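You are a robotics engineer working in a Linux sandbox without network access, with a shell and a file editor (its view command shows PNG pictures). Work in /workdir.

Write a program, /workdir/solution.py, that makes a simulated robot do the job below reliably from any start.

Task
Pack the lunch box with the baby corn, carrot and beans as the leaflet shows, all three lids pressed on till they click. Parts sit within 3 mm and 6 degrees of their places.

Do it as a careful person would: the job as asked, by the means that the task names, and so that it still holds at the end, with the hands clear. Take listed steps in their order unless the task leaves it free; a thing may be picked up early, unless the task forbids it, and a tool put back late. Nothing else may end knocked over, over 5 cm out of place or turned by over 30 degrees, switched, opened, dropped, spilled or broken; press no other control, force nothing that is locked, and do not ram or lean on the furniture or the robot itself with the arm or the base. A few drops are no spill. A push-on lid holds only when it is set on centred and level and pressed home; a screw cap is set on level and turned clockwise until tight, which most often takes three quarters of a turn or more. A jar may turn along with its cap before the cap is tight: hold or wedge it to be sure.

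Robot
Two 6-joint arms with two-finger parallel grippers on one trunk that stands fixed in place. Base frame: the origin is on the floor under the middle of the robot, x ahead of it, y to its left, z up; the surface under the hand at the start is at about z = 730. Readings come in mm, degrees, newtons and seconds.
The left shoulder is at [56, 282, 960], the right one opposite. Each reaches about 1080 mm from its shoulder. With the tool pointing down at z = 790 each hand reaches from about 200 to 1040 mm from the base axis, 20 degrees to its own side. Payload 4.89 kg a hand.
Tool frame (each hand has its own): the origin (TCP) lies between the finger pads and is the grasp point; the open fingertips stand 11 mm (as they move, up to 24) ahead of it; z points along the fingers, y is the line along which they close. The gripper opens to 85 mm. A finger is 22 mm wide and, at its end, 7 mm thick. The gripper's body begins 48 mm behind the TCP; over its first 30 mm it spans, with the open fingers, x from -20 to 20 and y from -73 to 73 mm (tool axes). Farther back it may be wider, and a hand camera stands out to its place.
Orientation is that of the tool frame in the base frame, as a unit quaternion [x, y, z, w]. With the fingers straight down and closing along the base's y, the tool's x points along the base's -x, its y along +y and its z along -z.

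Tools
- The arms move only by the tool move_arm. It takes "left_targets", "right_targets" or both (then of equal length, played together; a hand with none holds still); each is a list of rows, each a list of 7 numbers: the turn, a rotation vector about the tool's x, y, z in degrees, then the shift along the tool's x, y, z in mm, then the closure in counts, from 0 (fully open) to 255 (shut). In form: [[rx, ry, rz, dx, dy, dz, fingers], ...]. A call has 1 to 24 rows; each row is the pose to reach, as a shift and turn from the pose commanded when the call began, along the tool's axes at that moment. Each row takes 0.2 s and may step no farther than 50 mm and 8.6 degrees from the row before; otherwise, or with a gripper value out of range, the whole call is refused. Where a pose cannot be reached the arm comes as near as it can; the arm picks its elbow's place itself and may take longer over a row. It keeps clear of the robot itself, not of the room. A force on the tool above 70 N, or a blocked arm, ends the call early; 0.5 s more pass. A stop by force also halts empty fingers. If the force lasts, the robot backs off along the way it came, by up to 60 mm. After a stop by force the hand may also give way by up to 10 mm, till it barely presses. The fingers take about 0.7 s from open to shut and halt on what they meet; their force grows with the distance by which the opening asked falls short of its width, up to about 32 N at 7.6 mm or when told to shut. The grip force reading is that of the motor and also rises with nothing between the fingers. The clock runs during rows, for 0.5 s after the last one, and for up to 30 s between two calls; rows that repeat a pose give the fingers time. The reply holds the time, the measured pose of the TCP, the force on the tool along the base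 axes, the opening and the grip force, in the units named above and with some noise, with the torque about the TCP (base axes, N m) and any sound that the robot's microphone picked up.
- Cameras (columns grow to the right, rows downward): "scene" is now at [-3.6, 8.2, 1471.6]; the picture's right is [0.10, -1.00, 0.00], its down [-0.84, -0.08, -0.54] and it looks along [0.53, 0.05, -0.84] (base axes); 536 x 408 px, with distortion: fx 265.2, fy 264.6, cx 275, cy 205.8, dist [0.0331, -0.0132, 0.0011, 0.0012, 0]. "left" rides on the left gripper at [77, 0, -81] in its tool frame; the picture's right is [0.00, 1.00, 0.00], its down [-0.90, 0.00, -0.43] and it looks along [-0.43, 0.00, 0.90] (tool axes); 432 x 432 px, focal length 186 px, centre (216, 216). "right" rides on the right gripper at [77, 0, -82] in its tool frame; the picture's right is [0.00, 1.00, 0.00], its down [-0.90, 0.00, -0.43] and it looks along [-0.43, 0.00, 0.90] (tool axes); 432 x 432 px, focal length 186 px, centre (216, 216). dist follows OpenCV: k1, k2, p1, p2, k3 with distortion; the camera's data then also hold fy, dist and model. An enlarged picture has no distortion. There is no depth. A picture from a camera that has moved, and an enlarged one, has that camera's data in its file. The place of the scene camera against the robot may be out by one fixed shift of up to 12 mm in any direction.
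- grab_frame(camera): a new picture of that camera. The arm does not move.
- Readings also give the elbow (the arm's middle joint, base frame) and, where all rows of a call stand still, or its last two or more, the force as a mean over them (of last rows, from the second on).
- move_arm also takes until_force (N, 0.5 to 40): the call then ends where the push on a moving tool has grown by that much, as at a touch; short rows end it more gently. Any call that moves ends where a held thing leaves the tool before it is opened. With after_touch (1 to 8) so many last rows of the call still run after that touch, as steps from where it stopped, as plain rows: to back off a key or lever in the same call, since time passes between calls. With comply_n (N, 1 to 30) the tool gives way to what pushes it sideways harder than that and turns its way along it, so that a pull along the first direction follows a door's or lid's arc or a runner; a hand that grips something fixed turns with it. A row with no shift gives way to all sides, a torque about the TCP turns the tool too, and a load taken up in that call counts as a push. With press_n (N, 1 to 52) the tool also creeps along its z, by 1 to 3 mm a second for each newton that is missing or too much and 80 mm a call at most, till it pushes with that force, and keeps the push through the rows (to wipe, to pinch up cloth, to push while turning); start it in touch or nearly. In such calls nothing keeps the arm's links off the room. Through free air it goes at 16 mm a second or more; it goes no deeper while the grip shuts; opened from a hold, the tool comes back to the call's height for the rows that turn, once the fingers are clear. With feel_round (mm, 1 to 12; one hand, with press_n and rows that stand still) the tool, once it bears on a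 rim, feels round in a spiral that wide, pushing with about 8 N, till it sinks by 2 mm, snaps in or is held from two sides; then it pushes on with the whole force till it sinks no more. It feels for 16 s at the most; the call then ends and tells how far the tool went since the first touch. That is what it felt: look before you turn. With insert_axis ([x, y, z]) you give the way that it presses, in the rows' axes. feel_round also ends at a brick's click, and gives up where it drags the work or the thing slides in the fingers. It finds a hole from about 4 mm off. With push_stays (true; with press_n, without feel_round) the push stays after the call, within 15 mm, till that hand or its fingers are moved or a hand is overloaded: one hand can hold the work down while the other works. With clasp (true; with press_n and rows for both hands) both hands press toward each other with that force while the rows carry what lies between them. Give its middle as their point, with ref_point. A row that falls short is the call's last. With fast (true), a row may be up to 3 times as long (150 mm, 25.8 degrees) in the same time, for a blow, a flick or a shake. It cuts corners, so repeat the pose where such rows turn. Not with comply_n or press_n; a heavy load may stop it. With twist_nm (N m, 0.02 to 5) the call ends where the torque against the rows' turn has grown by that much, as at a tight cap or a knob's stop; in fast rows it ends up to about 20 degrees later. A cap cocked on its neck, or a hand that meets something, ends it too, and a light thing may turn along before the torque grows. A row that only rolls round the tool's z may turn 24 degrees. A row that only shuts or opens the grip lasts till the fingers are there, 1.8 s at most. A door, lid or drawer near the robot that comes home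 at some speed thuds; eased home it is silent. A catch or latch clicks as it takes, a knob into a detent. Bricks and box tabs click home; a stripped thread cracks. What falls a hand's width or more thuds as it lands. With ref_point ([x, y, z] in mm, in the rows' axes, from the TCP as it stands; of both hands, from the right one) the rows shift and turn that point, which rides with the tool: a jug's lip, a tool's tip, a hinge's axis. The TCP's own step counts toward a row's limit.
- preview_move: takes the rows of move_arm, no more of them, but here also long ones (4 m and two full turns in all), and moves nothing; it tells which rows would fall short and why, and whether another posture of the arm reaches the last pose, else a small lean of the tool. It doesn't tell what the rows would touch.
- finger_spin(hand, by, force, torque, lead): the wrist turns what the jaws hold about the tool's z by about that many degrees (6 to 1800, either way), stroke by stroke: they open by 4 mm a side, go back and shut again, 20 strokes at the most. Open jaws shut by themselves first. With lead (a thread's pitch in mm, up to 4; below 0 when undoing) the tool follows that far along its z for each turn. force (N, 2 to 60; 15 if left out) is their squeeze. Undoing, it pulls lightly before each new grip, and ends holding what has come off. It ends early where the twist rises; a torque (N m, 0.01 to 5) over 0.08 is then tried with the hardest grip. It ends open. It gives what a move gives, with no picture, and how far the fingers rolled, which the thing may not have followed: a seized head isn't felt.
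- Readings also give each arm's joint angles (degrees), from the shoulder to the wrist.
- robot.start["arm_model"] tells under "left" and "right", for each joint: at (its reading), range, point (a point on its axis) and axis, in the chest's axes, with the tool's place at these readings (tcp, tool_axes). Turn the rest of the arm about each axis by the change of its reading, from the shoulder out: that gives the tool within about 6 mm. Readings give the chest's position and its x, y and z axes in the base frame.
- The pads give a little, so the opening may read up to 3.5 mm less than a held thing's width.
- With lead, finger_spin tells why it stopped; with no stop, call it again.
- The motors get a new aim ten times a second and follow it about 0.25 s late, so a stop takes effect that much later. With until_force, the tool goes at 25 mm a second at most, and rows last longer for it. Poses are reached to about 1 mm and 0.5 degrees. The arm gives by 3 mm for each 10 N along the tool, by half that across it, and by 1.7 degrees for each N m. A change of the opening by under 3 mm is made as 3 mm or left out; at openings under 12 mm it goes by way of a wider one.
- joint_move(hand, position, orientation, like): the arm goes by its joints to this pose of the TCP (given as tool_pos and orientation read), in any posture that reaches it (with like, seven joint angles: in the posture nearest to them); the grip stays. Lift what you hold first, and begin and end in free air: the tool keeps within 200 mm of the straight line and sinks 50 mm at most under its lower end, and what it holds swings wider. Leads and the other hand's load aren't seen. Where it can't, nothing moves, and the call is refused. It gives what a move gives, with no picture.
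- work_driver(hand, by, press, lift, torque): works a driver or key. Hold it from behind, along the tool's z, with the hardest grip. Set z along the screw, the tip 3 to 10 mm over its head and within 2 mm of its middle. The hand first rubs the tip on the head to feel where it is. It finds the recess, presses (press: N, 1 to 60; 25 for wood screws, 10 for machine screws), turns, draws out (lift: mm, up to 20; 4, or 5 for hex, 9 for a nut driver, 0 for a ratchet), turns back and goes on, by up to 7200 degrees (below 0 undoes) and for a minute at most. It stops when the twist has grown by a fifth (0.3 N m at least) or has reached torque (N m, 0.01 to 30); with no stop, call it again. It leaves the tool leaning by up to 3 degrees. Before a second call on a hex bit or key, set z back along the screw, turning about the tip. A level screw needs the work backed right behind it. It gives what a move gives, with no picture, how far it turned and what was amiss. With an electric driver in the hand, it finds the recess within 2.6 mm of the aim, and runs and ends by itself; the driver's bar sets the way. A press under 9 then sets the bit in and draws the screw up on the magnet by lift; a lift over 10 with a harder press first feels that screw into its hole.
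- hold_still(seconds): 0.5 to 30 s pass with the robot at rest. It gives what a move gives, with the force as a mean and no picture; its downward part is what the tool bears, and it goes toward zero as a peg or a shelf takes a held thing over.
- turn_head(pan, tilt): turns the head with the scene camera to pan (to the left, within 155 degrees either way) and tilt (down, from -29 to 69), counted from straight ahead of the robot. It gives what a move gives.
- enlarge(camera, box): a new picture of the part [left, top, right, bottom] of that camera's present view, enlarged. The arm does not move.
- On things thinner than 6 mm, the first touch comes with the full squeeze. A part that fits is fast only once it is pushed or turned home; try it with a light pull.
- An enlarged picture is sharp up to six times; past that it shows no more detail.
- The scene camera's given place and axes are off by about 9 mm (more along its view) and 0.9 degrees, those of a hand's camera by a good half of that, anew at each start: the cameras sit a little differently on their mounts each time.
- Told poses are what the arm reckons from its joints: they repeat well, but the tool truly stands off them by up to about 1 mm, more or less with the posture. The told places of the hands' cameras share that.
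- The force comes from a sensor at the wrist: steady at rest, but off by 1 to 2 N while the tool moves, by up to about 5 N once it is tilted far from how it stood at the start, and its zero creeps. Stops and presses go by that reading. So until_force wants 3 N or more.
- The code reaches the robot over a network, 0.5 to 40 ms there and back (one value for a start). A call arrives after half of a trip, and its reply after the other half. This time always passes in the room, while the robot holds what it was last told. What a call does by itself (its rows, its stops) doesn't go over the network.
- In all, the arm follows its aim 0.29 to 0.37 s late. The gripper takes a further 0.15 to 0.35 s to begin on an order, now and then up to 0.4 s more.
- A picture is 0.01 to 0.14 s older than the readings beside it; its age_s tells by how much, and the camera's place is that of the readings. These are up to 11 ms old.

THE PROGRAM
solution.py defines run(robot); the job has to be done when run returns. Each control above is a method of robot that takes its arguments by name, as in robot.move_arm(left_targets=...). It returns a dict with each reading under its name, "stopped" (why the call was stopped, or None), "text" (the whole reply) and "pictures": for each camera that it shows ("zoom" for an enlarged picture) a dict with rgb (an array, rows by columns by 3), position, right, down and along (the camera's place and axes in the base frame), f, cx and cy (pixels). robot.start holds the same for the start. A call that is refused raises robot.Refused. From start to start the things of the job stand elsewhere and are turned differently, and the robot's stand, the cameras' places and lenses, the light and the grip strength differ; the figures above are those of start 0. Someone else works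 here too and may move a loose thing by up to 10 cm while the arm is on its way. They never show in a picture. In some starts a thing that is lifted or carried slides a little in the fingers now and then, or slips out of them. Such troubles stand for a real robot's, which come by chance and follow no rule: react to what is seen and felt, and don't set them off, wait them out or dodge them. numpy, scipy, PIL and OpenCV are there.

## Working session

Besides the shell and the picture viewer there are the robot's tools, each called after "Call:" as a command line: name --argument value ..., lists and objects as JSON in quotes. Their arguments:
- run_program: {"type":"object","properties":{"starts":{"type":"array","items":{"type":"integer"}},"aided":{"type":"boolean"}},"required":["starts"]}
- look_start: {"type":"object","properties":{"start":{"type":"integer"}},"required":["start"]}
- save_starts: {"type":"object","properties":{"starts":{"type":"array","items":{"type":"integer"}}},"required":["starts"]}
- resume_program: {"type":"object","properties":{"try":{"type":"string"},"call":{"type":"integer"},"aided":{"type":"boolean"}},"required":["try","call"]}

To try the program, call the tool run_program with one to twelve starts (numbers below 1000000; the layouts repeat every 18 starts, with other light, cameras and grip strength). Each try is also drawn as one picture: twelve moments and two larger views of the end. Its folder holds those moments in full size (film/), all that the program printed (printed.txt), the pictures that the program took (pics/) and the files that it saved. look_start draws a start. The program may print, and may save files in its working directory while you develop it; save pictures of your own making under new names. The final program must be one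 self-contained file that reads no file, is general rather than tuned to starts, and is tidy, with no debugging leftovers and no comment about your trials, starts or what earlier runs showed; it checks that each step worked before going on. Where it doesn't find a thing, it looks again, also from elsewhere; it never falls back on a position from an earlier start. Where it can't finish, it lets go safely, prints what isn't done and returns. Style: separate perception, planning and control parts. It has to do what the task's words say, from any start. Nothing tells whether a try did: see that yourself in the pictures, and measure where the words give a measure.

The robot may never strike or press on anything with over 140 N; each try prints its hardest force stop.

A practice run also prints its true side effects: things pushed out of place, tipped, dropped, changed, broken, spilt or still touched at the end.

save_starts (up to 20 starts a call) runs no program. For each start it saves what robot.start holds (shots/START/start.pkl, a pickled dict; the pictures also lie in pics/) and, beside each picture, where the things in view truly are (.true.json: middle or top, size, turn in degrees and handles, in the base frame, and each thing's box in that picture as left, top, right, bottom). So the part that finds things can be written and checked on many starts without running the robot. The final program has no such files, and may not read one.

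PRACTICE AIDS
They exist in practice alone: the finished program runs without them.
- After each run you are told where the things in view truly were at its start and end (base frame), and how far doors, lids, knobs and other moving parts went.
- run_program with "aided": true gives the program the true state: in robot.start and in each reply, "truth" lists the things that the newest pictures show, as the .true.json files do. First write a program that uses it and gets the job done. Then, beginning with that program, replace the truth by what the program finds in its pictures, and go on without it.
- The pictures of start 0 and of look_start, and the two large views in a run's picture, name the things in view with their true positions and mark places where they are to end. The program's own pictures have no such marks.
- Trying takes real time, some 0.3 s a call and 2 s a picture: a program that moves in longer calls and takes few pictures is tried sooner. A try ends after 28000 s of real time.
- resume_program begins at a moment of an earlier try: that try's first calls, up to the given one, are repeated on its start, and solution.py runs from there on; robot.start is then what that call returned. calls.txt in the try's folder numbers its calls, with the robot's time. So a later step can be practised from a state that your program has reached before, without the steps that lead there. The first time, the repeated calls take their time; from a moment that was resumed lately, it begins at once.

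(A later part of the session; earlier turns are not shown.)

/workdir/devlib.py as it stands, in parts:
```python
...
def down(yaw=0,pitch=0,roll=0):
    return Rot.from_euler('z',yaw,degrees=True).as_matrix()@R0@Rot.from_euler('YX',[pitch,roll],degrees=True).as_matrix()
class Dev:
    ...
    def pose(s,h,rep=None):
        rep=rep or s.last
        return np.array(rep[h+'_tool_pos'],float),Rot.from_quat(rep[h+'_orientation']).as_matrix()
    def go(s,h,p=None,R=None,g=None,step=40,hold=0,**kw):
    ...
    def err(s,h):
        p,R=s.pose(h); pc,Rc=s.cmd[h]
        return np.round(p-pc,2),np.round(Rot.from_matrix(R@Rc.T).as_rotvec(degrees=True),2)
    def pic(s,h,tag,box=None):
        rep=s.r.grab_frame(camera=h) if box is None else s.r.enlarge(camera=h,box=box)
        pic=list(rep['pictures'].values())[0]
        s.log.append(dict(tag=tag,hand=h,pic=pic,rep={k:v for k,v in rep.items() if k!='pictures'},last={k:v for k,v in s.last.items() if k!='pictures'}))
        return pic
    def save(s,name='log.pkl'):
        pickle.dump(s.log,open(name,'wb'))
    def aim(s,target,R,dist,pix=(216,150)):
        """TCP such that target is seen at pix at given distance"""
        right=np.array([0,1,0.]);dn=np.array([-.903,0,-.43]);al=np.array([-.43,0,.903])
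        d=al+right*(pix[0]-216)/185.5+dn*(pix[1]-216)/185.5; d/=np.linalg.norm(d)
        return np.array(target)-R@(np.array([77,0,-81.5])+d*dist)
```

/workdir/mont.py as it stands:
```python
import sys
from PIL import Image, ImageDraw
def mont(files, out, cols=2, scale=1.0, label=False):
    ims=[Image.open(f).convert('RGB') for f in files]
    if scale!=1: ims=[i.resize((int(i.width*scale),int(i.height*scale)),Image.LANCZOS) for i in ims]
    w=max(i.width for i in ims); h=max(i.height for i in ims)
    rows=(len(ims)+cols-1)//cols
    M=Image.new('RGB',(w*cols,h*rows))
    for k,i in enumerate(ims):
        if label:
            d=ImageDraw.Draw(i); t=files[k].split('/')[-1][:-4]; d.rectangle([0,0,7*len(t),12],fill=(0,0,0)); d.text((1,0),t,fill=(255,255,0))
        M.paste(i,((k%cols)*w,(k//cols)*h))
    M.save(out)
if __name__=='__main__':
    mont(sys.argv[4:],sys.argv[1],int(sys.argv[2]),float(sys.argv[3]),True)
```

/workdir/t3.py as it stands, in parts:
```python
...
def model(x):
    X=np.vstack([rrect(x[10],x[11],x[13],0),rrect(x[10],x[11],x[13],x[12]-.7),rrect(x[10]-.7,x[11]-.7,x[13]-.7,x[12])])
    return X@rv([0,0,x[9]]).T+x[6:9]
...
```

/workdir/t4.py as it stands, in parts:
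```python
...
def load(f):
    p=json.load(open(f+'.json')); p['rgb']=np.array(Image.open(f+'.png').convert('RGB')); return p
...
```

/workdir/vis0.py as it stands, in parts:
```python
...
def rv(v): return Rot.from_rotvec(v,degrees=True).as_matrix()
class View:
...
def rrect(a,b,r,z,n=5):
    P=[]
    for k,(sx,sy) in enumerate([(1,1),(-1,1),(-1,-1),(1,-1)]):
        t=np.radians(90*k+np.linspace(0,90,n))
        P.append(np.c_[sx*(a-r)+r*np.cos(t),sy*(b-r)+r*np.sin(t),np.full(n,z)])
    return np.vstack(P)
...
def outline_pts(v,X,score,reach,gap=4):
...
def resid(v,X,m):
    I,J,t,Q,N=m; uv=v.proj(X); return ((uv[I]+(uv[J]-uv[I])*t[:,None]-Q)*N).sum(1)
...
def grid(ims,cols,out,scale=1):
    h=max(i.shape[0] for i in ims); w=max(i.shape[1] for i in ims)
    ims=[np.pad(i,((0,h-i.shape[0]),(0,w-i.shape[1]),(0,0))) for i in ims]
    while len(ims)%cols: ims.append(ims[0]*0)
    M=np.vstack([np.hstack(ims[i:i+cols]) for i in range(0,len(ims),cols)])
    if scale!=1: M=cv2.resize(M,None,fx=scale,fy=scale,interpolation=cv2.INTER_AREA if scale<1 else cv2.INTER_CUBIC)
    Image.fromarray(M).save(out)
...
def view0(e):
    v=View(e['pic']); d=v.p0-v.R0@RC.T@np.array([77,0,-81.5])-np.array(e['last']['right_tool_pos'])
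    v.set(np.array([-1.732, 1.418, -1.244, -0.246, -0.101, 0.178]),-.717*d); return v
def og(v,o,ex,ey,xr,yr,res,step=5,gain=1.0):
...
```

View /workdir/tmp/a.png

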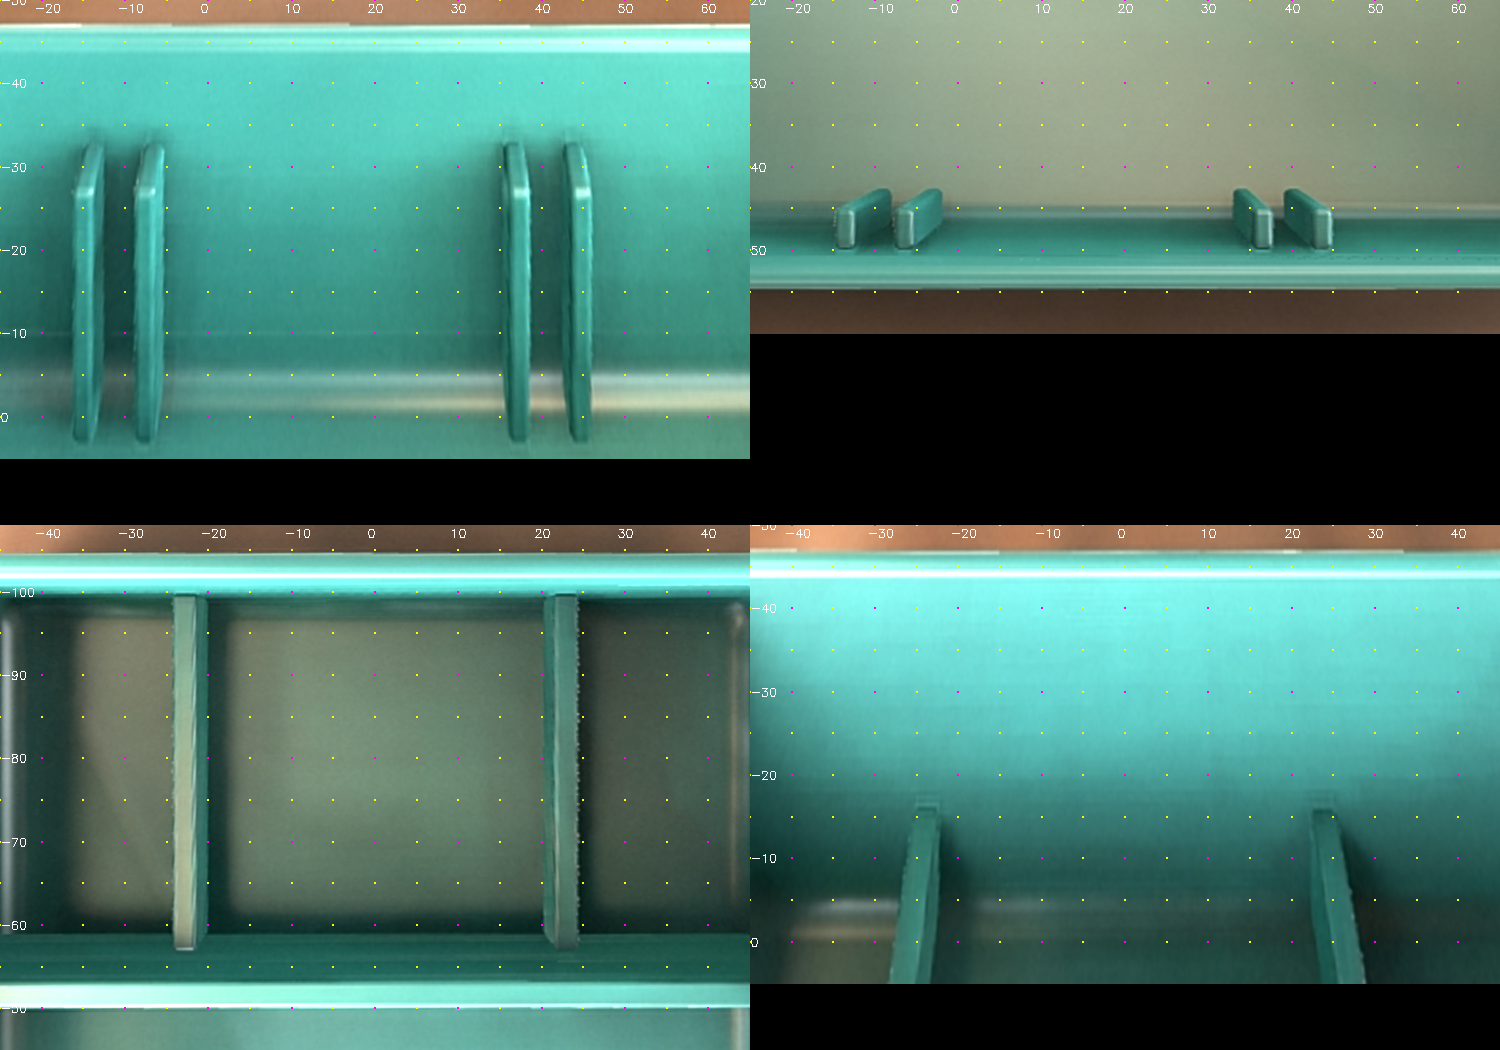

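```bash
cd /workdir; cat > t8.py <<'EOF'
from vis0 import *
from scipy.optimize import minimize
def P(X,c):
    X=np.asarray(X,float); az,el=np.radians([c[3],c[4]])
    return np.stack([c[0]+c[2]*(X[...,0]*np.sin(az)-X[...,1]*np.cos(az)), c[1]-c[2]*((X[...,0]*np.cos(az)+X[...,1]*np.sin(az))*np.sin(el)+X[...,2]*np.cos(el))],-1)
def box(a,b): return np.array([[x,y,z] for x in(a[0],b[0]) for y in (a[1],b[1]) for z in (a[2],b[2])],float)
def rod(prof,y,z,x=0):
    t=np.radians(np.arange(0,360,20)); return np.vstack([np.c_[np.full(18,a+x),y+r*np.cos(t),z+r*np.sin(t)] for a,r in prof])
def hull(im,X,c,col,k):
    uv=P(X,c)*k; cv2.polylines(im,[(cv2.convexHull(uv.astype(np.float32))*16).astype(np.int32)],True,col,1,cv2.LINE_AA,4)
out=[]
for n,c,crop in [(3,[674.5,458,3.38,20,48],(280,160,860,560)),(4,[479,463,3.37,20,48],(100,110,680,510)),(5,None,None),(9,[487,395,3.11,20,48],(120,60,860,460))]:
    im=np.array(Image.open(f'tmp/leaf{n}.png'))
    f=im.astype(float); red=((f[...,0]>150)&(f[...,1]<75)&(f[...,2]<75)&(f[...,2]>f[...,1]*.75)).astype(np.uint8)
    k,lab,st,ce=cv2.connectedComponentsWithStats(red)
    print(n,[(np.round(ce[i][0]+.5,1),st[i][1],st[i][1]+st[i][3]) for i in range(1,k) if 200<st[i][4]<3000])
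    if n==5:
        out.append(im[60:760,40:900]); continue
    K=1.5; big=cv2.resize(im,None,fx=K,fy=K,interpolation=cv2.INTER_CUBIC)
    hull(big,np.vstack([rrect(53,103,6,0),rrect(53,103,6,45)]),c,(255,0,255),K)
    if n<9:
        for y in(-10,40): hull(big,box((-49.5,y-2,33.9),(49.5,y+2,34)),c,(0,0,255),K)
    else:
        hull(big,box((-53,-103,45),(53,103,47.5)),c,(0,0,255),K)
    out.append(big[int(crop[1]*K):int(crop[3]*K),int(crop[0]*K):int(crop[2]*K)][:,:1000])
grid(out,2,'tmp/a.png',.8)
EOF
python3 t8.py
```

```text
3 [(np.float64(399.3), np.int32(322), np.int32(390)), (np.float64(453.3), np.int32(336), np.int32(404)), (np.float64(507.9), np.int32(351), np.int32(419))]
4 [(np.float64(418.6), np.int32(342), np.int32(412)), (np.float64(464.8), np.int32(354), np.int32(426)), (np.float64(510.3), np.int32(367), np.int32(438)), (np.float64(15.3), np.int32(675), np.int32(756))]
5 [(np.float64(456.3), np.int32(293), np.int32(362)), (np.float64(496.0), np.int32(304), np.int32(372)), (np.float64(535.4), np.int32(342), np.int32(380)), (np.float64(346.3), np.int32(809), np.int32(865)), (np.float64(302.4), np.int32(831), np.int32(866))]
9 [(np.float64(341.1), np.int32(113), np.int32(170)), (np.float64(335.2), np.int32(135), np.int32(195)), (np.float64(494.3), np.int32(207), np.int32(272)), (np.float64(481.2), np.int32(256), np.int32(292))]
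```

View /workdir/tmp/a.png

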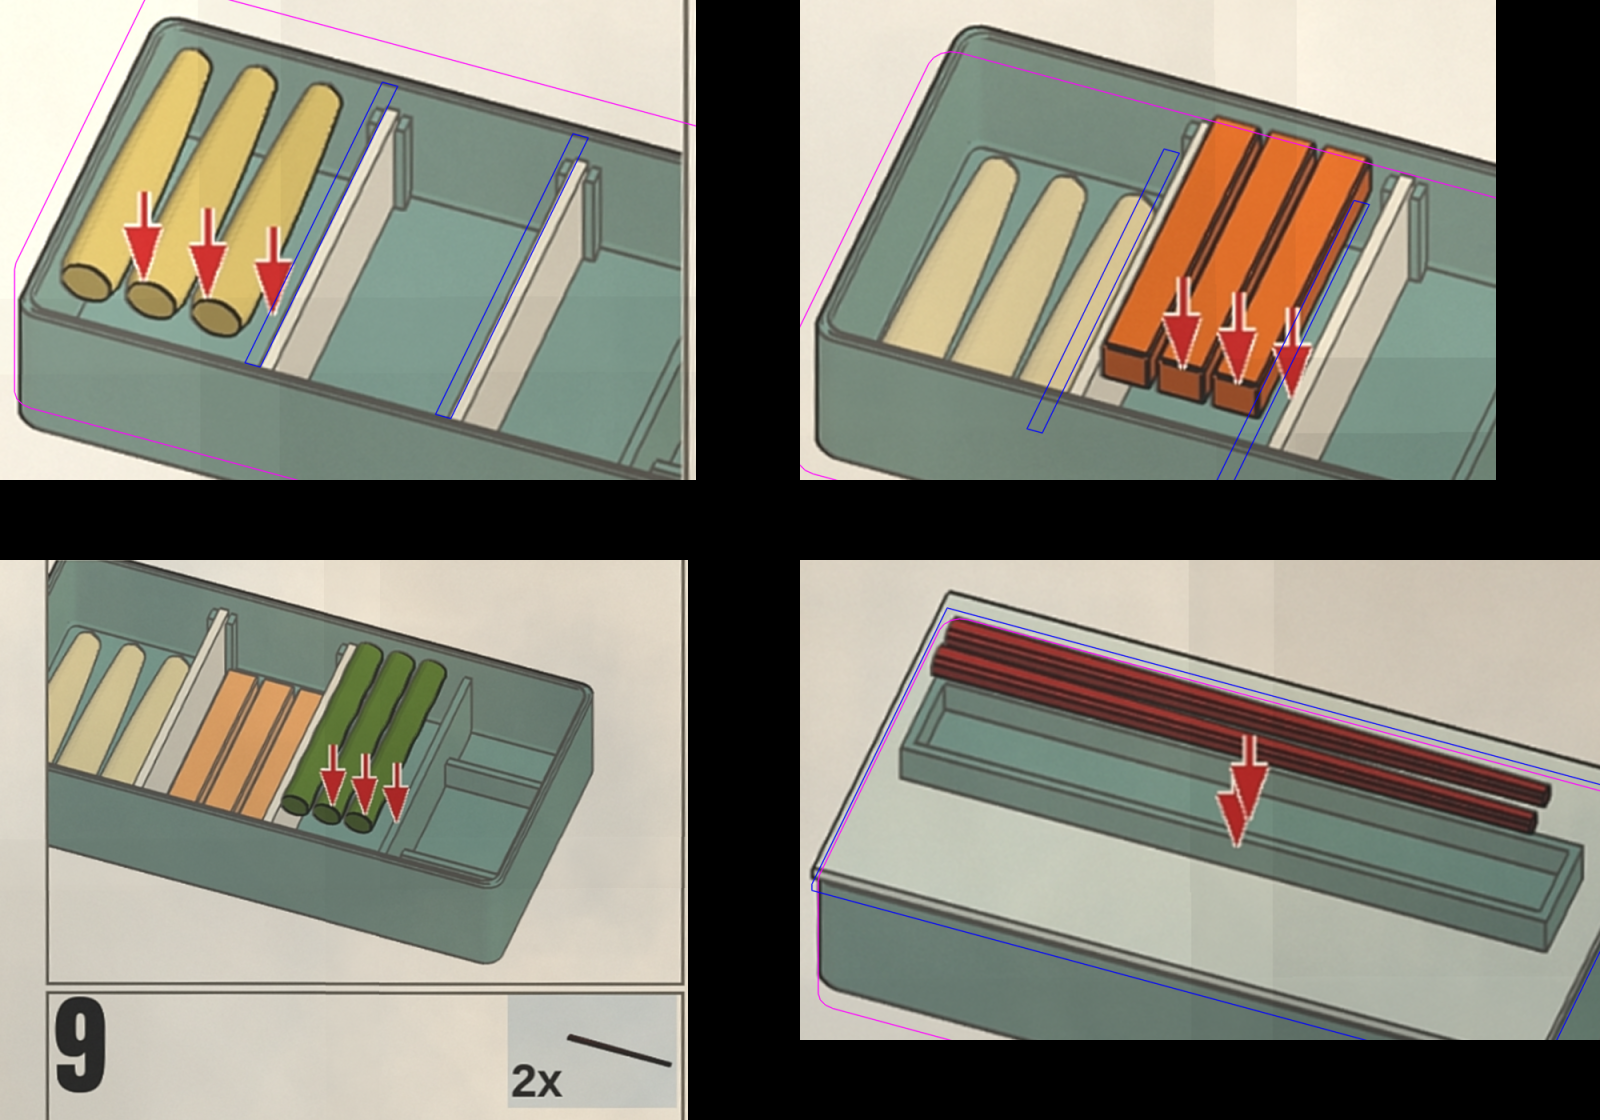

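```bash
cd /workdir; cat > t9.py <<'EOF'
exec(open('t8.py').read().split('out=[]')[0])
def hp(X,c):
    uv=P(X,c); H=uv[cv2.convexHull(uv.astype(np.float32),returnPoints=False)[:,0]]; H=np.vstack([H,H[:1]])
    cum=np.r_[0,np.cumsum(np.linalg.norm(np.diff(H,axis=0),axis=1))]; t=np.linspace(0,cum[-1],900)
    return np.c_[np.interp(t,cum,H[:,0]),np.interp(t,cum,H[:,1])]
def line(a,b): return np.linspace(a,b,100)
out=[]
BOX=np.vstack([rrect(53,103,6,1),rrect(53,103,6,44.5)])
for n,c,arrows in [(3,[675,480,3.36],[399.3,453.3,507.9]),(4,[515,440,3.37],[418.6,464.8,510.3]),(5,[402,365,3.37],[456.3,496,535.4]),(9,[487,382,3.11],[494.3,481.2])]:
    im=np.array(Image.open(f'tmp/leaf{n}.png')); g=im.astype(np.float32).mean(2)
    bh=cv2.morphologyEx(g,cv2.MORPH_BLACKHAT,np.ones((9,9)))
    def pts(c):
        c=[*c,20,48]
        if n==9: return np.vstack([hp(box((-53,-103,45),(53,103,48)),c)])
        return np.vstack([hp(BOX,c)]+[P(line((-30,y+d,34),(49,y+d,34)),c) for y in(-10,40) for d in(-2,2)])
    c=np.array(c,float)
    for sg in (6,3,1.5):
        B=cv2.GaussianBlur(bh,(0,0),sg)
        r=minimize(lambda x:-ndi.map_coordinates(B,(pts(x/[1,1,100])-.5).T[::-1],order=1).mean(),c*[1,1,100],method='Nelder-Mead',options=dict(initial_simplex=c*[1,1,100]+np.vstack([np.zeros(3),np.eye(3)*2]))); c=r.x/[1,1,100]
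    a=np.array(arrows)-c[0]
    print(n,c,'y if x=0',-a/c[2]/np.cos(np.radians(20)),'x if y=0',a/c[2]/np.sin(np.radians(20)))
    c=[*c,20,48]; K=1
    hull(im,BOX,c,(255,0,255),K)
    if n<9:
        for y in(-10,40): hull(im,box((-49.5,y-2,33.9),(49.5,y+2,34)),c,(0,0,255),K)
        hull(im,box((-50,-56,26.9),(50,-53,27)),c,(0,0,255),K)
    if n in(4,5):
        for y in (53,70,87): hull(im,rod([(-41,7),(-15,7.2),(37,4.3),(41,2)],y,10),c,(255,0,0),K)
    if n==5:
        for y in (0.5,15,29.5): hull(im,box((-39,y-6,3),(39,y+6,15)),c,(255,0,0),K)
    if n==9: hull(im,box((-13,-91,48),(13,91,60)),c,(255,0,0),K)
    out.append(im[60:560,60:860])
grid(out,2,'tmp/a.png',1)
EOF
python3 t9.py
```

```text
3 [674.22872079 479.37521112   3.3142435 ] y if x=0 [88.27747084 70.93849144 53.40685672] x if y=0 [-242.54035778 -194.90190341 -146.73413288]
4 [511.00852766 451.86897501   3.48123201] y if x=0 [28.24836177 14.12548429  0.21658981] x if y=0 [-77.6117361  -38.80944914  -0.59507561]
5 [388.64325505 355.16319419   3.38655436] y if x=0 [-21.2601944  -33.73536917 -46.1162731 ] x if y=0 [ 58.41190405  92.68716504 126.70341902]
9 [483.08275081 375.9397558    3.0404786 ] y if x=0 [-3.92607508  0.65896914] x if y=0 [10.78680263 -1.81050283]
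```

View /workdir/tmp/a.png

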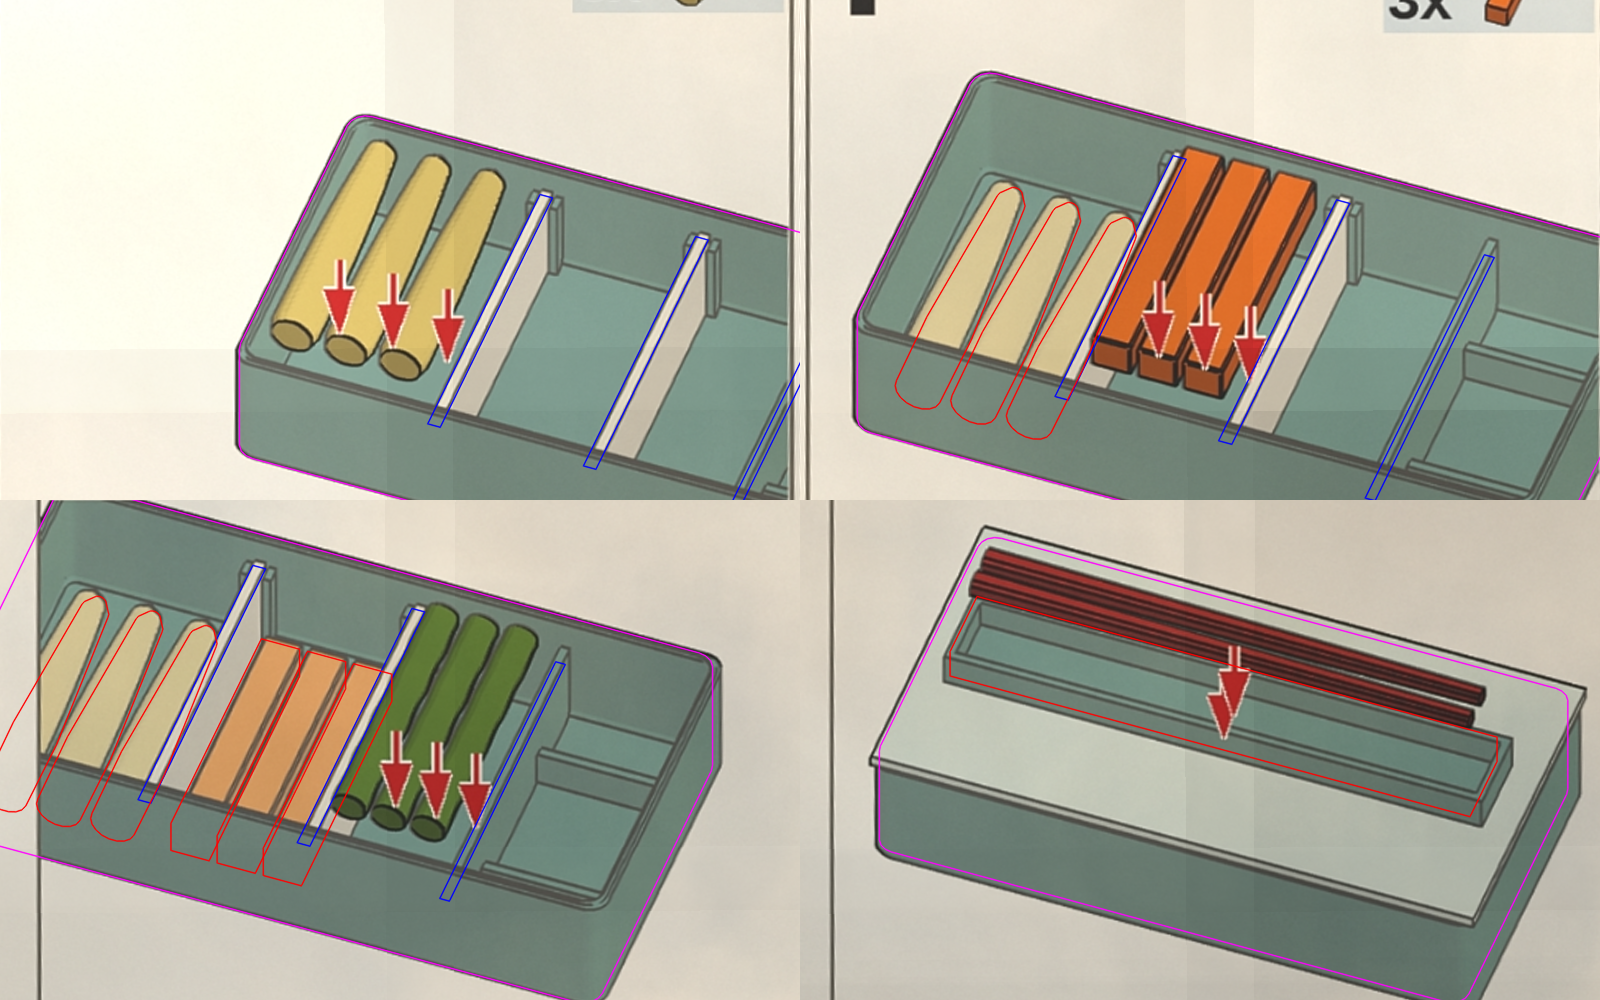

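```bash
cd /workdir
cat > t10.py <<'EOF'
exec(open('t9.py').read().split('out=[]\nBOX')[0])
BOX=np.vstack([rrect(53,103,6,.5),rrect(53,103,6,44.7)])
for n,c,arrows in [(3,[674,479,3.32],[399.3,453.3,507.9]),(4,[512,452,3.49],[418.6,464.8,510.3]),(5,[390,356,3.43],[456.3,496,535.4]),(9,[486,380,3.11],[494.3,485])]:
    im=np.array(Image.open(f'tmp/leaf{n}.png')); g=im.astype(np.float32).mean(2)
    bh=cv2.morphologyEx(g,cv2.MORPH_BLACKHAT,np.ones((9,9)))
    def pts(c):
        k=c[3]; c=[*c[:3],20,48]
        if n==9: q=np.vstack([hp(box((-53,-103,45),(53,103,48)),c)])
        else: q=np.vstack([hp(BOX,c)]+[P(line((-30,y+d,34),(49,y+d,34)),c) for y in(-10,40) for d in(-2,2)])
        q[:,1]=c[1]+(q[:,1]-c[1])*k; return q
    c=np.array(c+[1],float); S=np.array([1,1,100,200])
    for sg in (3,1.5):
        B=cv2.GaussianBlur(bh,(0,0),sg)
        r=minimize(lambda x:-ndi.map_coordinates(B,(pts(x/S)-.5).T[::-1],order=1).mean(),c*S,method='Nelder-Mead',options=dict(initial_simplex=c*S+np.vstack([np.zeros(4),np.eye(4)*2]))); c=r.x/S
    a=np.array(arrows)-c[0]
    print(n,c.round(3),'y if x=0',(-a/c[2]/np.cos(np.radians(20))).round(1),'x if y=0',(a/c[2]/np.sin(np.radians(20))).round(1))
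L=pickle.load(open('runs/007_start0/log.pkl','rb')); L6=pickle.load(open('runs/006_start0/log.pkl','rb'))
G=lambda t,L=L:[view0(e) for e in L if e['tag']==t]
X,Y,Z=np.eye(3)
def fit(V,model,x,score):
    x=np.array(x,float)
    for reach in (25,12,5,3):
        M=[outline_pts(v,model(x),score,reach) for v in V]
        r=least_squares(lambda y:np.concatenate([resid(v,model(y),m) for v,m in zip(V,M)]),x,loss='soft_l1',f_scale=reach/10); x=r.x
    print(x.round(2).tolist(),r.fun.std())
fit(G('cover'),lambda x:box((-x[4],-x[5],x[2]),(x[4],x[5],x[6]))@rv([0,0,x[3]]).T+[x[0],x[1],0],[512,-280,742,0,16,95,754],teal)
red=lambda c:(c[...,0]-c[...,1])/255
fit(G('plid',L6),lambda x:np.vstack([rrect(x[3],x[3],x[3],x[2],10),rrect(x[3],x[3],x[3],x[4]-1,10),rrect(x[3]-1,x[3]-1,x[3]-1,x[4],10)])+[x[0],x[1],0],[449,-344,746,20.5,754],red)
e=rv([0,0,7]); V=G('lid')
a=og(V[1],[646,-342,763],e[:,0],e[:,1],(-110,110),(-30,30),.15,gain=1.3)
b=og(V[3],np.array([646,-342,742])-13*e[:,1],e[:,0],-Z,(-110,110),(-30,10),.15,gain=1.3)
e=rv([0,0,171]); c=og(G('corn')[1],[542,195,749],e[:,0],e[:,1],(-50,50),(-15,15),.1)
d=og(G('chop',L6)[0],[405,-295,754],Y,X,(-100,100),(-12,12),.15)
grid([np.vstack([np.pad(i,((0,0),(0,1470-i.shape[1]),(0,0))) for i in (a,b,c,d)])],1,'tmp/a.png')
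EOF
python3 t10.py
```

```text
3 [674.769 478.268   3.326   0.988] y if x=0 [88.1 70.9 53.4] x if y=0 [-242.2 -194.7 -146.7]
4 [511.628 451.031   3.498   0.988] y if x=0 [28.3 14.2  0.4] x if y=0 [-77.8 -39.1  -1.1]
5 [389.863 355.09    3.433   0.981] y if x=0 [-20.6 -32.9 -45.1] x if y=0 [ 56.6  90.4 124. ]
9 [488.129 377.455   3.096   0.983] y if x=0 [-2.1  1.1] x if y=0 [ 5.8 -3. ]
[506.33, -294.5, 742.7, -0.01, 17.92, 94.61, 756.28] 0.15938778726386008
[449.36, -344.41, 747.03, 20.65, 753.98] 0.5327253616967286
```

View /workdir/tmp/a.png

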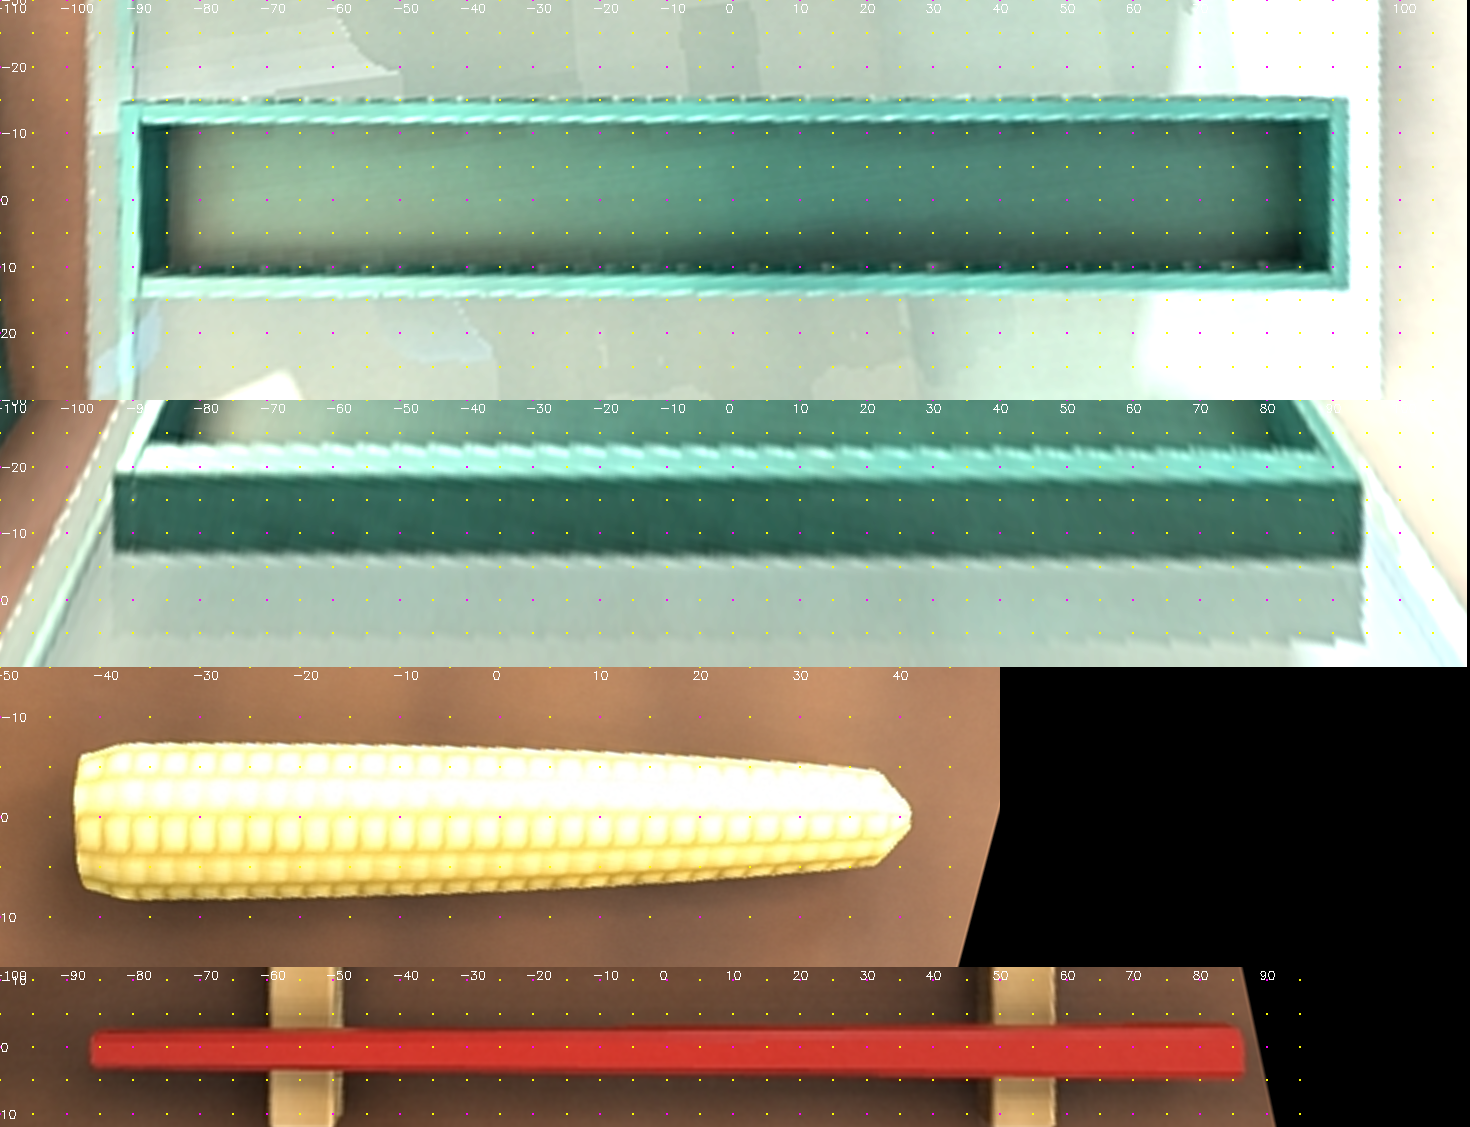

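```bash
cd /workdir
cat > exp3.py <<'EOF'
def G(w): return int(round(255*(1-w/85.2)))
def show(D,h,tag):
    l=D.last; ex=[x for x in l['text'].split('\n') if not x.startswith(('left_','right_','chest','head','clock')) and 'allow' not in x]
    print(tag,l['clock'],l[h+'_tool_pos'],*D.err(h),'F',l[h+'_ft_force'],l.get(h+'_mean force'),'w',l[h+'_gripper_width'],l[h+'_gripper_force'],l['stopped'],ex)
def settle(D,h,p,R,n=3,tol=.15):
    for i in range(n):
        pm,Rm=D.pose(h); e=np.array(p)-pm; dR=R@Rm.T
        if np.abs(e).max()<tol and np.degrees(Rot.from_matrix(dR).magnitude())<.15: break
        D.go(h,D.cmd[h][0]+e,dR@D.cmd[h][1])
        print('   settle',np.round(D.pose(h)[0]-p,2),np.round(Rot.from_matrix(D.pose(h)[1]@R.T).as_rotvec(degrees=True),2))
def run(robot):
    D=Dev(robot); h='right'
    D.go(h,[500,-100,950],down(90),g=G(12),hold=3)
    R=down(-90,-70); D.go('left',D.aim([500,-100,965],R,260),R,hold=2)
    D.pic('left','prof',[166,100,266,200])
    D.go(h,g=G(41),hold=3); D.pic('left','prof',[166,100,266,200])
    D.go(h,g=0,hold=3); D.pic('left','prof',[156,90,276,210])
    D.go('left',[450,450,1050],down(0))
    p=np.array([597,55,820.]); R=down(90)
    D.go(h,p,R,g=G(20)); show(D,h,'over')
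    for i in range(2): D.go(h); show(D,h,'still')
    for d in ([.3,0,0],[.3,0,0],[.3,0,0],[-.3,0,0],[-.3,0,0],[-.3,0,0],[0,.3,0],[0,.3,0],[0,-.3,0],[0,-.3,0]):
        p=p+d; D.go(h,p); show(D,h,'small')
    settle(D,h,p,R)
    D.go(h,D.cmd[h][0]+[0,0,-36]); show(D,h,'down'); D.pic(h,'pre')
    D.go(h,g=255); show(D,h,'grip')
    D.go(h,D.cmd[h][0]+[0,0,56],step=15); show(D,h,'up'); D.pic(h,'held')
    p=np.array([473.3,19.7,835]); D.go(h,p,down(0)); settle(D,h,p,down(0)); show(D,h,'over slot'); D.pic(h,'held')
    D.go(h,D.cmd[h][0]+[0,0,-52],step=3,until_force=5); show(D,h,'insert'); D.pic(h,'held')
    D.go(h,hold=2); show(D,h,'still')
    D.go(h,g=G(14)); show(D,h,'open')
    D.go(h,D.cmd[h][0]+[0,0,70]); show(D,h,'up'); D.pic(h,'after'); print([t for t in D.log[-1]['rep']['truth'] if t['name']=='divider'])
    D.go(h,[473,-150,860],g=255); D.go(h,[473,-150,797]); D.go(h,[473,-120,797],step=3,until_force=6); show(D,h,'pushbox')
    D.go(h,[473,-150,797]);D.go(h,[473,-150,860]); D.go(h,[540,-20,880],g=0,hold=2); D.pic(h,'after'); print([t for t in D.log[-1]['rep']['truth'] if t['name']=='divider'])
    D.save()
EOF
cat devlib.py exp3.py > solution.py
```

```text
(no output)
```

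Call:
run_program --starts '[0]' --aided true

```text
start 0: the program ran to its end; ended at 56 s after 47 calls; force stops 0; side effects: none; picture: runs/008_start0/film.png
truly, at the start (base frame, mm): divider middle [597.0, 55.0, 757.0], turned 0.0 degrees; divider middle [597.0, -95.0, 757.0], turned 0.0 degrees; baby corn cob middle [404.0, 251.0, 749.0], turned -67.0 degrees; carrot baton middle [475.0, 290.0, 748.0], turned 63.0 degrees; trimmed bean middle [585.0, 401.0, 735.0], turned 0.0 degrees; baby corn cob middle [542.0, 195.0, 749.0], turned 171.0 degrees; carrot baton middle [361.0, 390.0, 745.0], turned 76.0 degrees; trimmed bean middle [360.0, 41.0, 747.0], turned -57.0 degrees; baby corn cob middle [672.0, 286.0, 749.0], turned 27.0 degrees; carrot baton middle [367.0, -61.0, 748.0], turned -82.0 degrees; trimmed bean middle [455.0, 382.0, 747.0], turned -128.0 degrees; sauce pot middle [319.0, -265.0, 748.0], turned -138.0 degrees; short chopstick middle [365.0, -295.0, 754.0], turned -90.0 degrees; short chopstick middle [405.0, -295.0, 754.0], turned -90.0 degrees; sauce pot lid middle [449.0, -344.0, 748.0], turned 179.0 degrees; lunch box lid middle [646.0, -342.0, 752.0], turned 7.0 degrees
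truly, at the end (base frame, mm): divider middle [473.0, 34.0, 761.0], turned -90.0 degrees; divider middle [597.0, -95.0, 757.0], turned 0.0 degrees; baby corn cob middle [404.0, 251.0, 749.0], turned -67.0 degrees; carrot baton middle [475.0, 290.0, 748.0], turned 63.0 degrees; trimmed bean middle [585.0, 401.0, 735.0], turned 0.0 degrees; baby corn cob middle [542.0, 195.0, 749.0], turned 171.0 degrees; carrot baton middle [361.0, 390.0, 745.0], turned 76.0 degrees; trimmed bean middle [360.0, 41.0, 747.0], turned -57.0 degrees; baby corn cob middle [672.0, 286.0, 749.0], turned 27.0 degrees; carrot baton middle [367.0, -61.0, 748.0], turned -82.0 degrees; trimmed bean middle [455.0, 382.0, 746.0], turned -128.0 degrees; sauce pot middle [319.0, -265.0, 748.0], turned -138.0 degrees; short chopstick middle [365.0, -295.0, 754.0], turned -90.0 degrees; short chopstick middle [405.0, -295.0, 754.0], turned -90.0 degrees; sauce pot lid middle [449.0, -344.0, 748.0], turned 179.0 degrees; lunch box lid middle [646.0, -342.0, 752.0], turned 7.0 degrees
16 -0.    0.16] F [-0.2, -0.2, 0.9] None w 19.9 0.2 None []
small 27.3 [596.7, 55.1, 820.2] [-0.3  0.1  0.2] [ 0.16 -0.    0.16] F [-0.1, -0.3, 0.8] None w 19.9 0.0 None []
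   settle [-0.3  0.1  0.2] [ 0.16 -0.    0.16]
   settle [0.5 0.4 0.1] [-0.41 -0.08 -0.32]
   settle [-0.2 -0.7 -0.3] [ 0.16 -0.    0.16]
down 30.8 [596.8, 54.5, 783.8] [-0.3  0.1  0.3] [-0.08 -0.08  0.16] F [-0.9, 0.2, 0.8] None w 19.9 0.1 None []
grip 32.0 [597.0, 54.5, 783.7] [-0.1  0.1  0.2] [-0.08 -0.08  0.08] F [-0.3, 0.3, 1.2] [-0.55, 0.33, 1.14] w 3.6 27.7 None []
up 33.5 [596.9, 54.9, 839.5] [-0.2  0.5  0. ] [-0.08 -0.08  0.16] F [-0.5, 0.2, -0.1] None w 3.6 27.4 None []
   settle [-0.2 -0.1  0.3] [-0.11 -0.11  0.11]
   settle [-0.1  0.3 -0.5] [0.23 0.   0.11]
   settle [-0.1  0.3 -0.4] [-0.11 -0.11 -0.34]
over slot 39.1 [473.2, 20.0, 834.6] [-0.5  0.4 -0.4] [-0.12 -0.34 -0.11] F [-0.4, 0.3, -0.3] None w 3.6 27.5 None []
STOP stopped in row 18 (right hand): the force on the tool changed by as much as was asked; the commanded pose now lies on the row's line, as far along as the tool got []
insert 43.4 [473.5, 20.1, 787.7] [0. 0. 0.] [0. 0. 0.] F [-0.5, 0.5, 1.0] None w 3.6 27.4 stopped in row 18 (right hand): the force on the tool changed by as much as was asked; the commanded pose now lies on the row's line, as far along as the tool got ["stopped in row 18 (right hand): the force on the tool changed by as much as was asked; the commanded pose now lies on the row's line, as far along as the tool got"]
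still 44.7 [473.5, 20.1, 787.7] [0. 0. 0.] [0. 0. 0.] F [-0.2, 0.1, 0.2] [-0.14, 0.17, 0.41] w 3.6 27.8 None []
open 46.0 [473.5, 20.1, 787.6] [ 0.   0.  -0.1] [0. 0. 0.] F [-0.5, 0.1, -0.2] [-0.32, 0.1, 0.19] w 13.9 0.0 None []
up 47.0 [474.1, 19.1, 857.8] [ 0.6 -1.   0.1] [ 0.12  0.34 -0.  ] F [-0.4, -0.6, 0.1] None w 13.9 0.0 None []
[{'name': 'divider', 'centre': [473.0, 20.0, 761.0], 'size': [4.0, 99.0, 31.0], 'yaw': -90.0, 'tilt': 0, 'foot_top_z': [746.0, 777.0]}, {'name': 'divider', 'centre': [597.0, -95.0, 757.0], 'size': [4.0, 99.0, 31.0], 'yaw': 0.0, 'tilt': 0, 'foot_top_z': [742.0, 773.0]}]
pushbox 52.4 [473.5, -121.1, 797.4] [ 0.5 -1.1  0.4] [ 0.12  0.34 -0.11] F [-0.5, -1.4, 0.9] None w 0.0 25.5 None []
[{'name': 'divider', 'centre': [473.0, 34.0, 761.0], 'size': [4.0, 99.0, 31.0], 'yaw': -90.0, 'tilt': 0, 'foot_top_z': [746.0, 777.0]}, {'name': 'divider', 'centre': [597.0, -95.0, 757.0], 'size': [4.0, 99.0, 31.0], 'yaw': 0.0, 'tilt': 0, 'foot_top_z': [742.0, 773.0]}]
```

```bash
cd /workdir; head -16 runs/008_start0/printed.txt | cut -c1-110; python3 -c "
from vis0 import *
L=pickle.load(open('runs/008_start0/log.pkl','rb'))
X,Y,Z=np.eye(3)
P=[og(View(e['pic']),np.array(e['last']['right_tool_pos'])+[0,11,0],X,-Z,(-70,70),(-80,35),.28) for e in L[:3]]
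grid(P+[e['pic']['rgb'] for e in L[3:]],3,'tmp/b.png',1)
"
```

```text
over 17.0 [596.7, 55.3, 820.1] [-0.3  0.3  0.1] [0.   0.   0.16] F [-0.3, 0.1, 1.0] None w 19.9 0.0 None []
still 17.8 [596.6, 55.2, 820.2] [-0.4  0.2  0.2] [ 0.16 -0.    0.16] F [-0.3, 0.0, 0.5] [-0.29, 0.11, 0.53] w 
still 18.7 [596.6, 55.2, 820.2] [-0.4  0.2  0.2] [ 0.16 -0.    0.16] F [-0.2, -0.1, 0.3] [-0.27, 0.1, 0.52] w 
small 19.6 [596.7, 55.2, 820.2] [-0.6  0.2  0.2] [ 0.16 -0.    0.16] F [-0.3, 0.0, 0.5] None w 19.9 0.0 None [
small 20.4 [597.6, 55.1, 820.1] [0.  0.1 0.1] [ 0.16 -0.    0.16] F [-0.6, -0.2, 0.5] None w 19.9 0.0 None []
small 21.3 [597.6, 55.1, 820.2] [-0.3  0.1  0.2] [ 0.16 -0.    0.16] F [-0.6, -0.2, 0.8] None w 19.9 0.0 None 
small 22.1 [597.6, 55.1, 820.2] [0.  0.1 0.2] [ 0.16 -0.    0.16] F [-0.7, -0.2, 0.8] None w 19.9 0.0 None []
small 23.0 [597.6, 55.1, 820.2] [0.3 0.1 0.2] [ 0.16 -0.    0.16] F [-0.6, -0.3, 0.8] None w 19.9 0.1 None []
small 23.9 [596.7, 55.2, 820.2] [-0.3  0.2  0.2] [ 0.16 -0.    0.16] F [-0.4, -0.2, 0.8] None w 19.9 0.0 None 
small 24.7 [596.7, 55.1, 820.2] [-0.3 -0.2  0.2] [ 0.16 -0.    0.16] F [-0.6, -0.2, 0.6] None w 19.9 0.0 None 
small 25.6 [596.7, 55.1, 820.2] [-0.3 -0.5  0.2] [ 0.16 -0.    0.16] F [-0.2, -0.2, 0.8] None w 19.9 0.0 None 
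small 26.4 [596.7, 55.1, 820.2] [-0.3 -0.2  0.2] [ 0.16 -0.    0.16] F [-0.2, -0.2, 0.9] None w 19.9 0.2 None 
small 27.3 [596.7, 55.1, 820.2] [-0.3  0.1  0.2] [ 0.16 -0.    0.16] F [-0.1, -0.3, 0.8] None w 19.9 0.0 None 
   settle [-0.3  0.1  0.2] [ 0.16 -0.    0.16]
   settle [0.5 0.4 0.1] [-0.41 -0.08 -0.32]
   settle [-0.2 -0.7 -0.3] [ 0.16 -0.    0.16]
```

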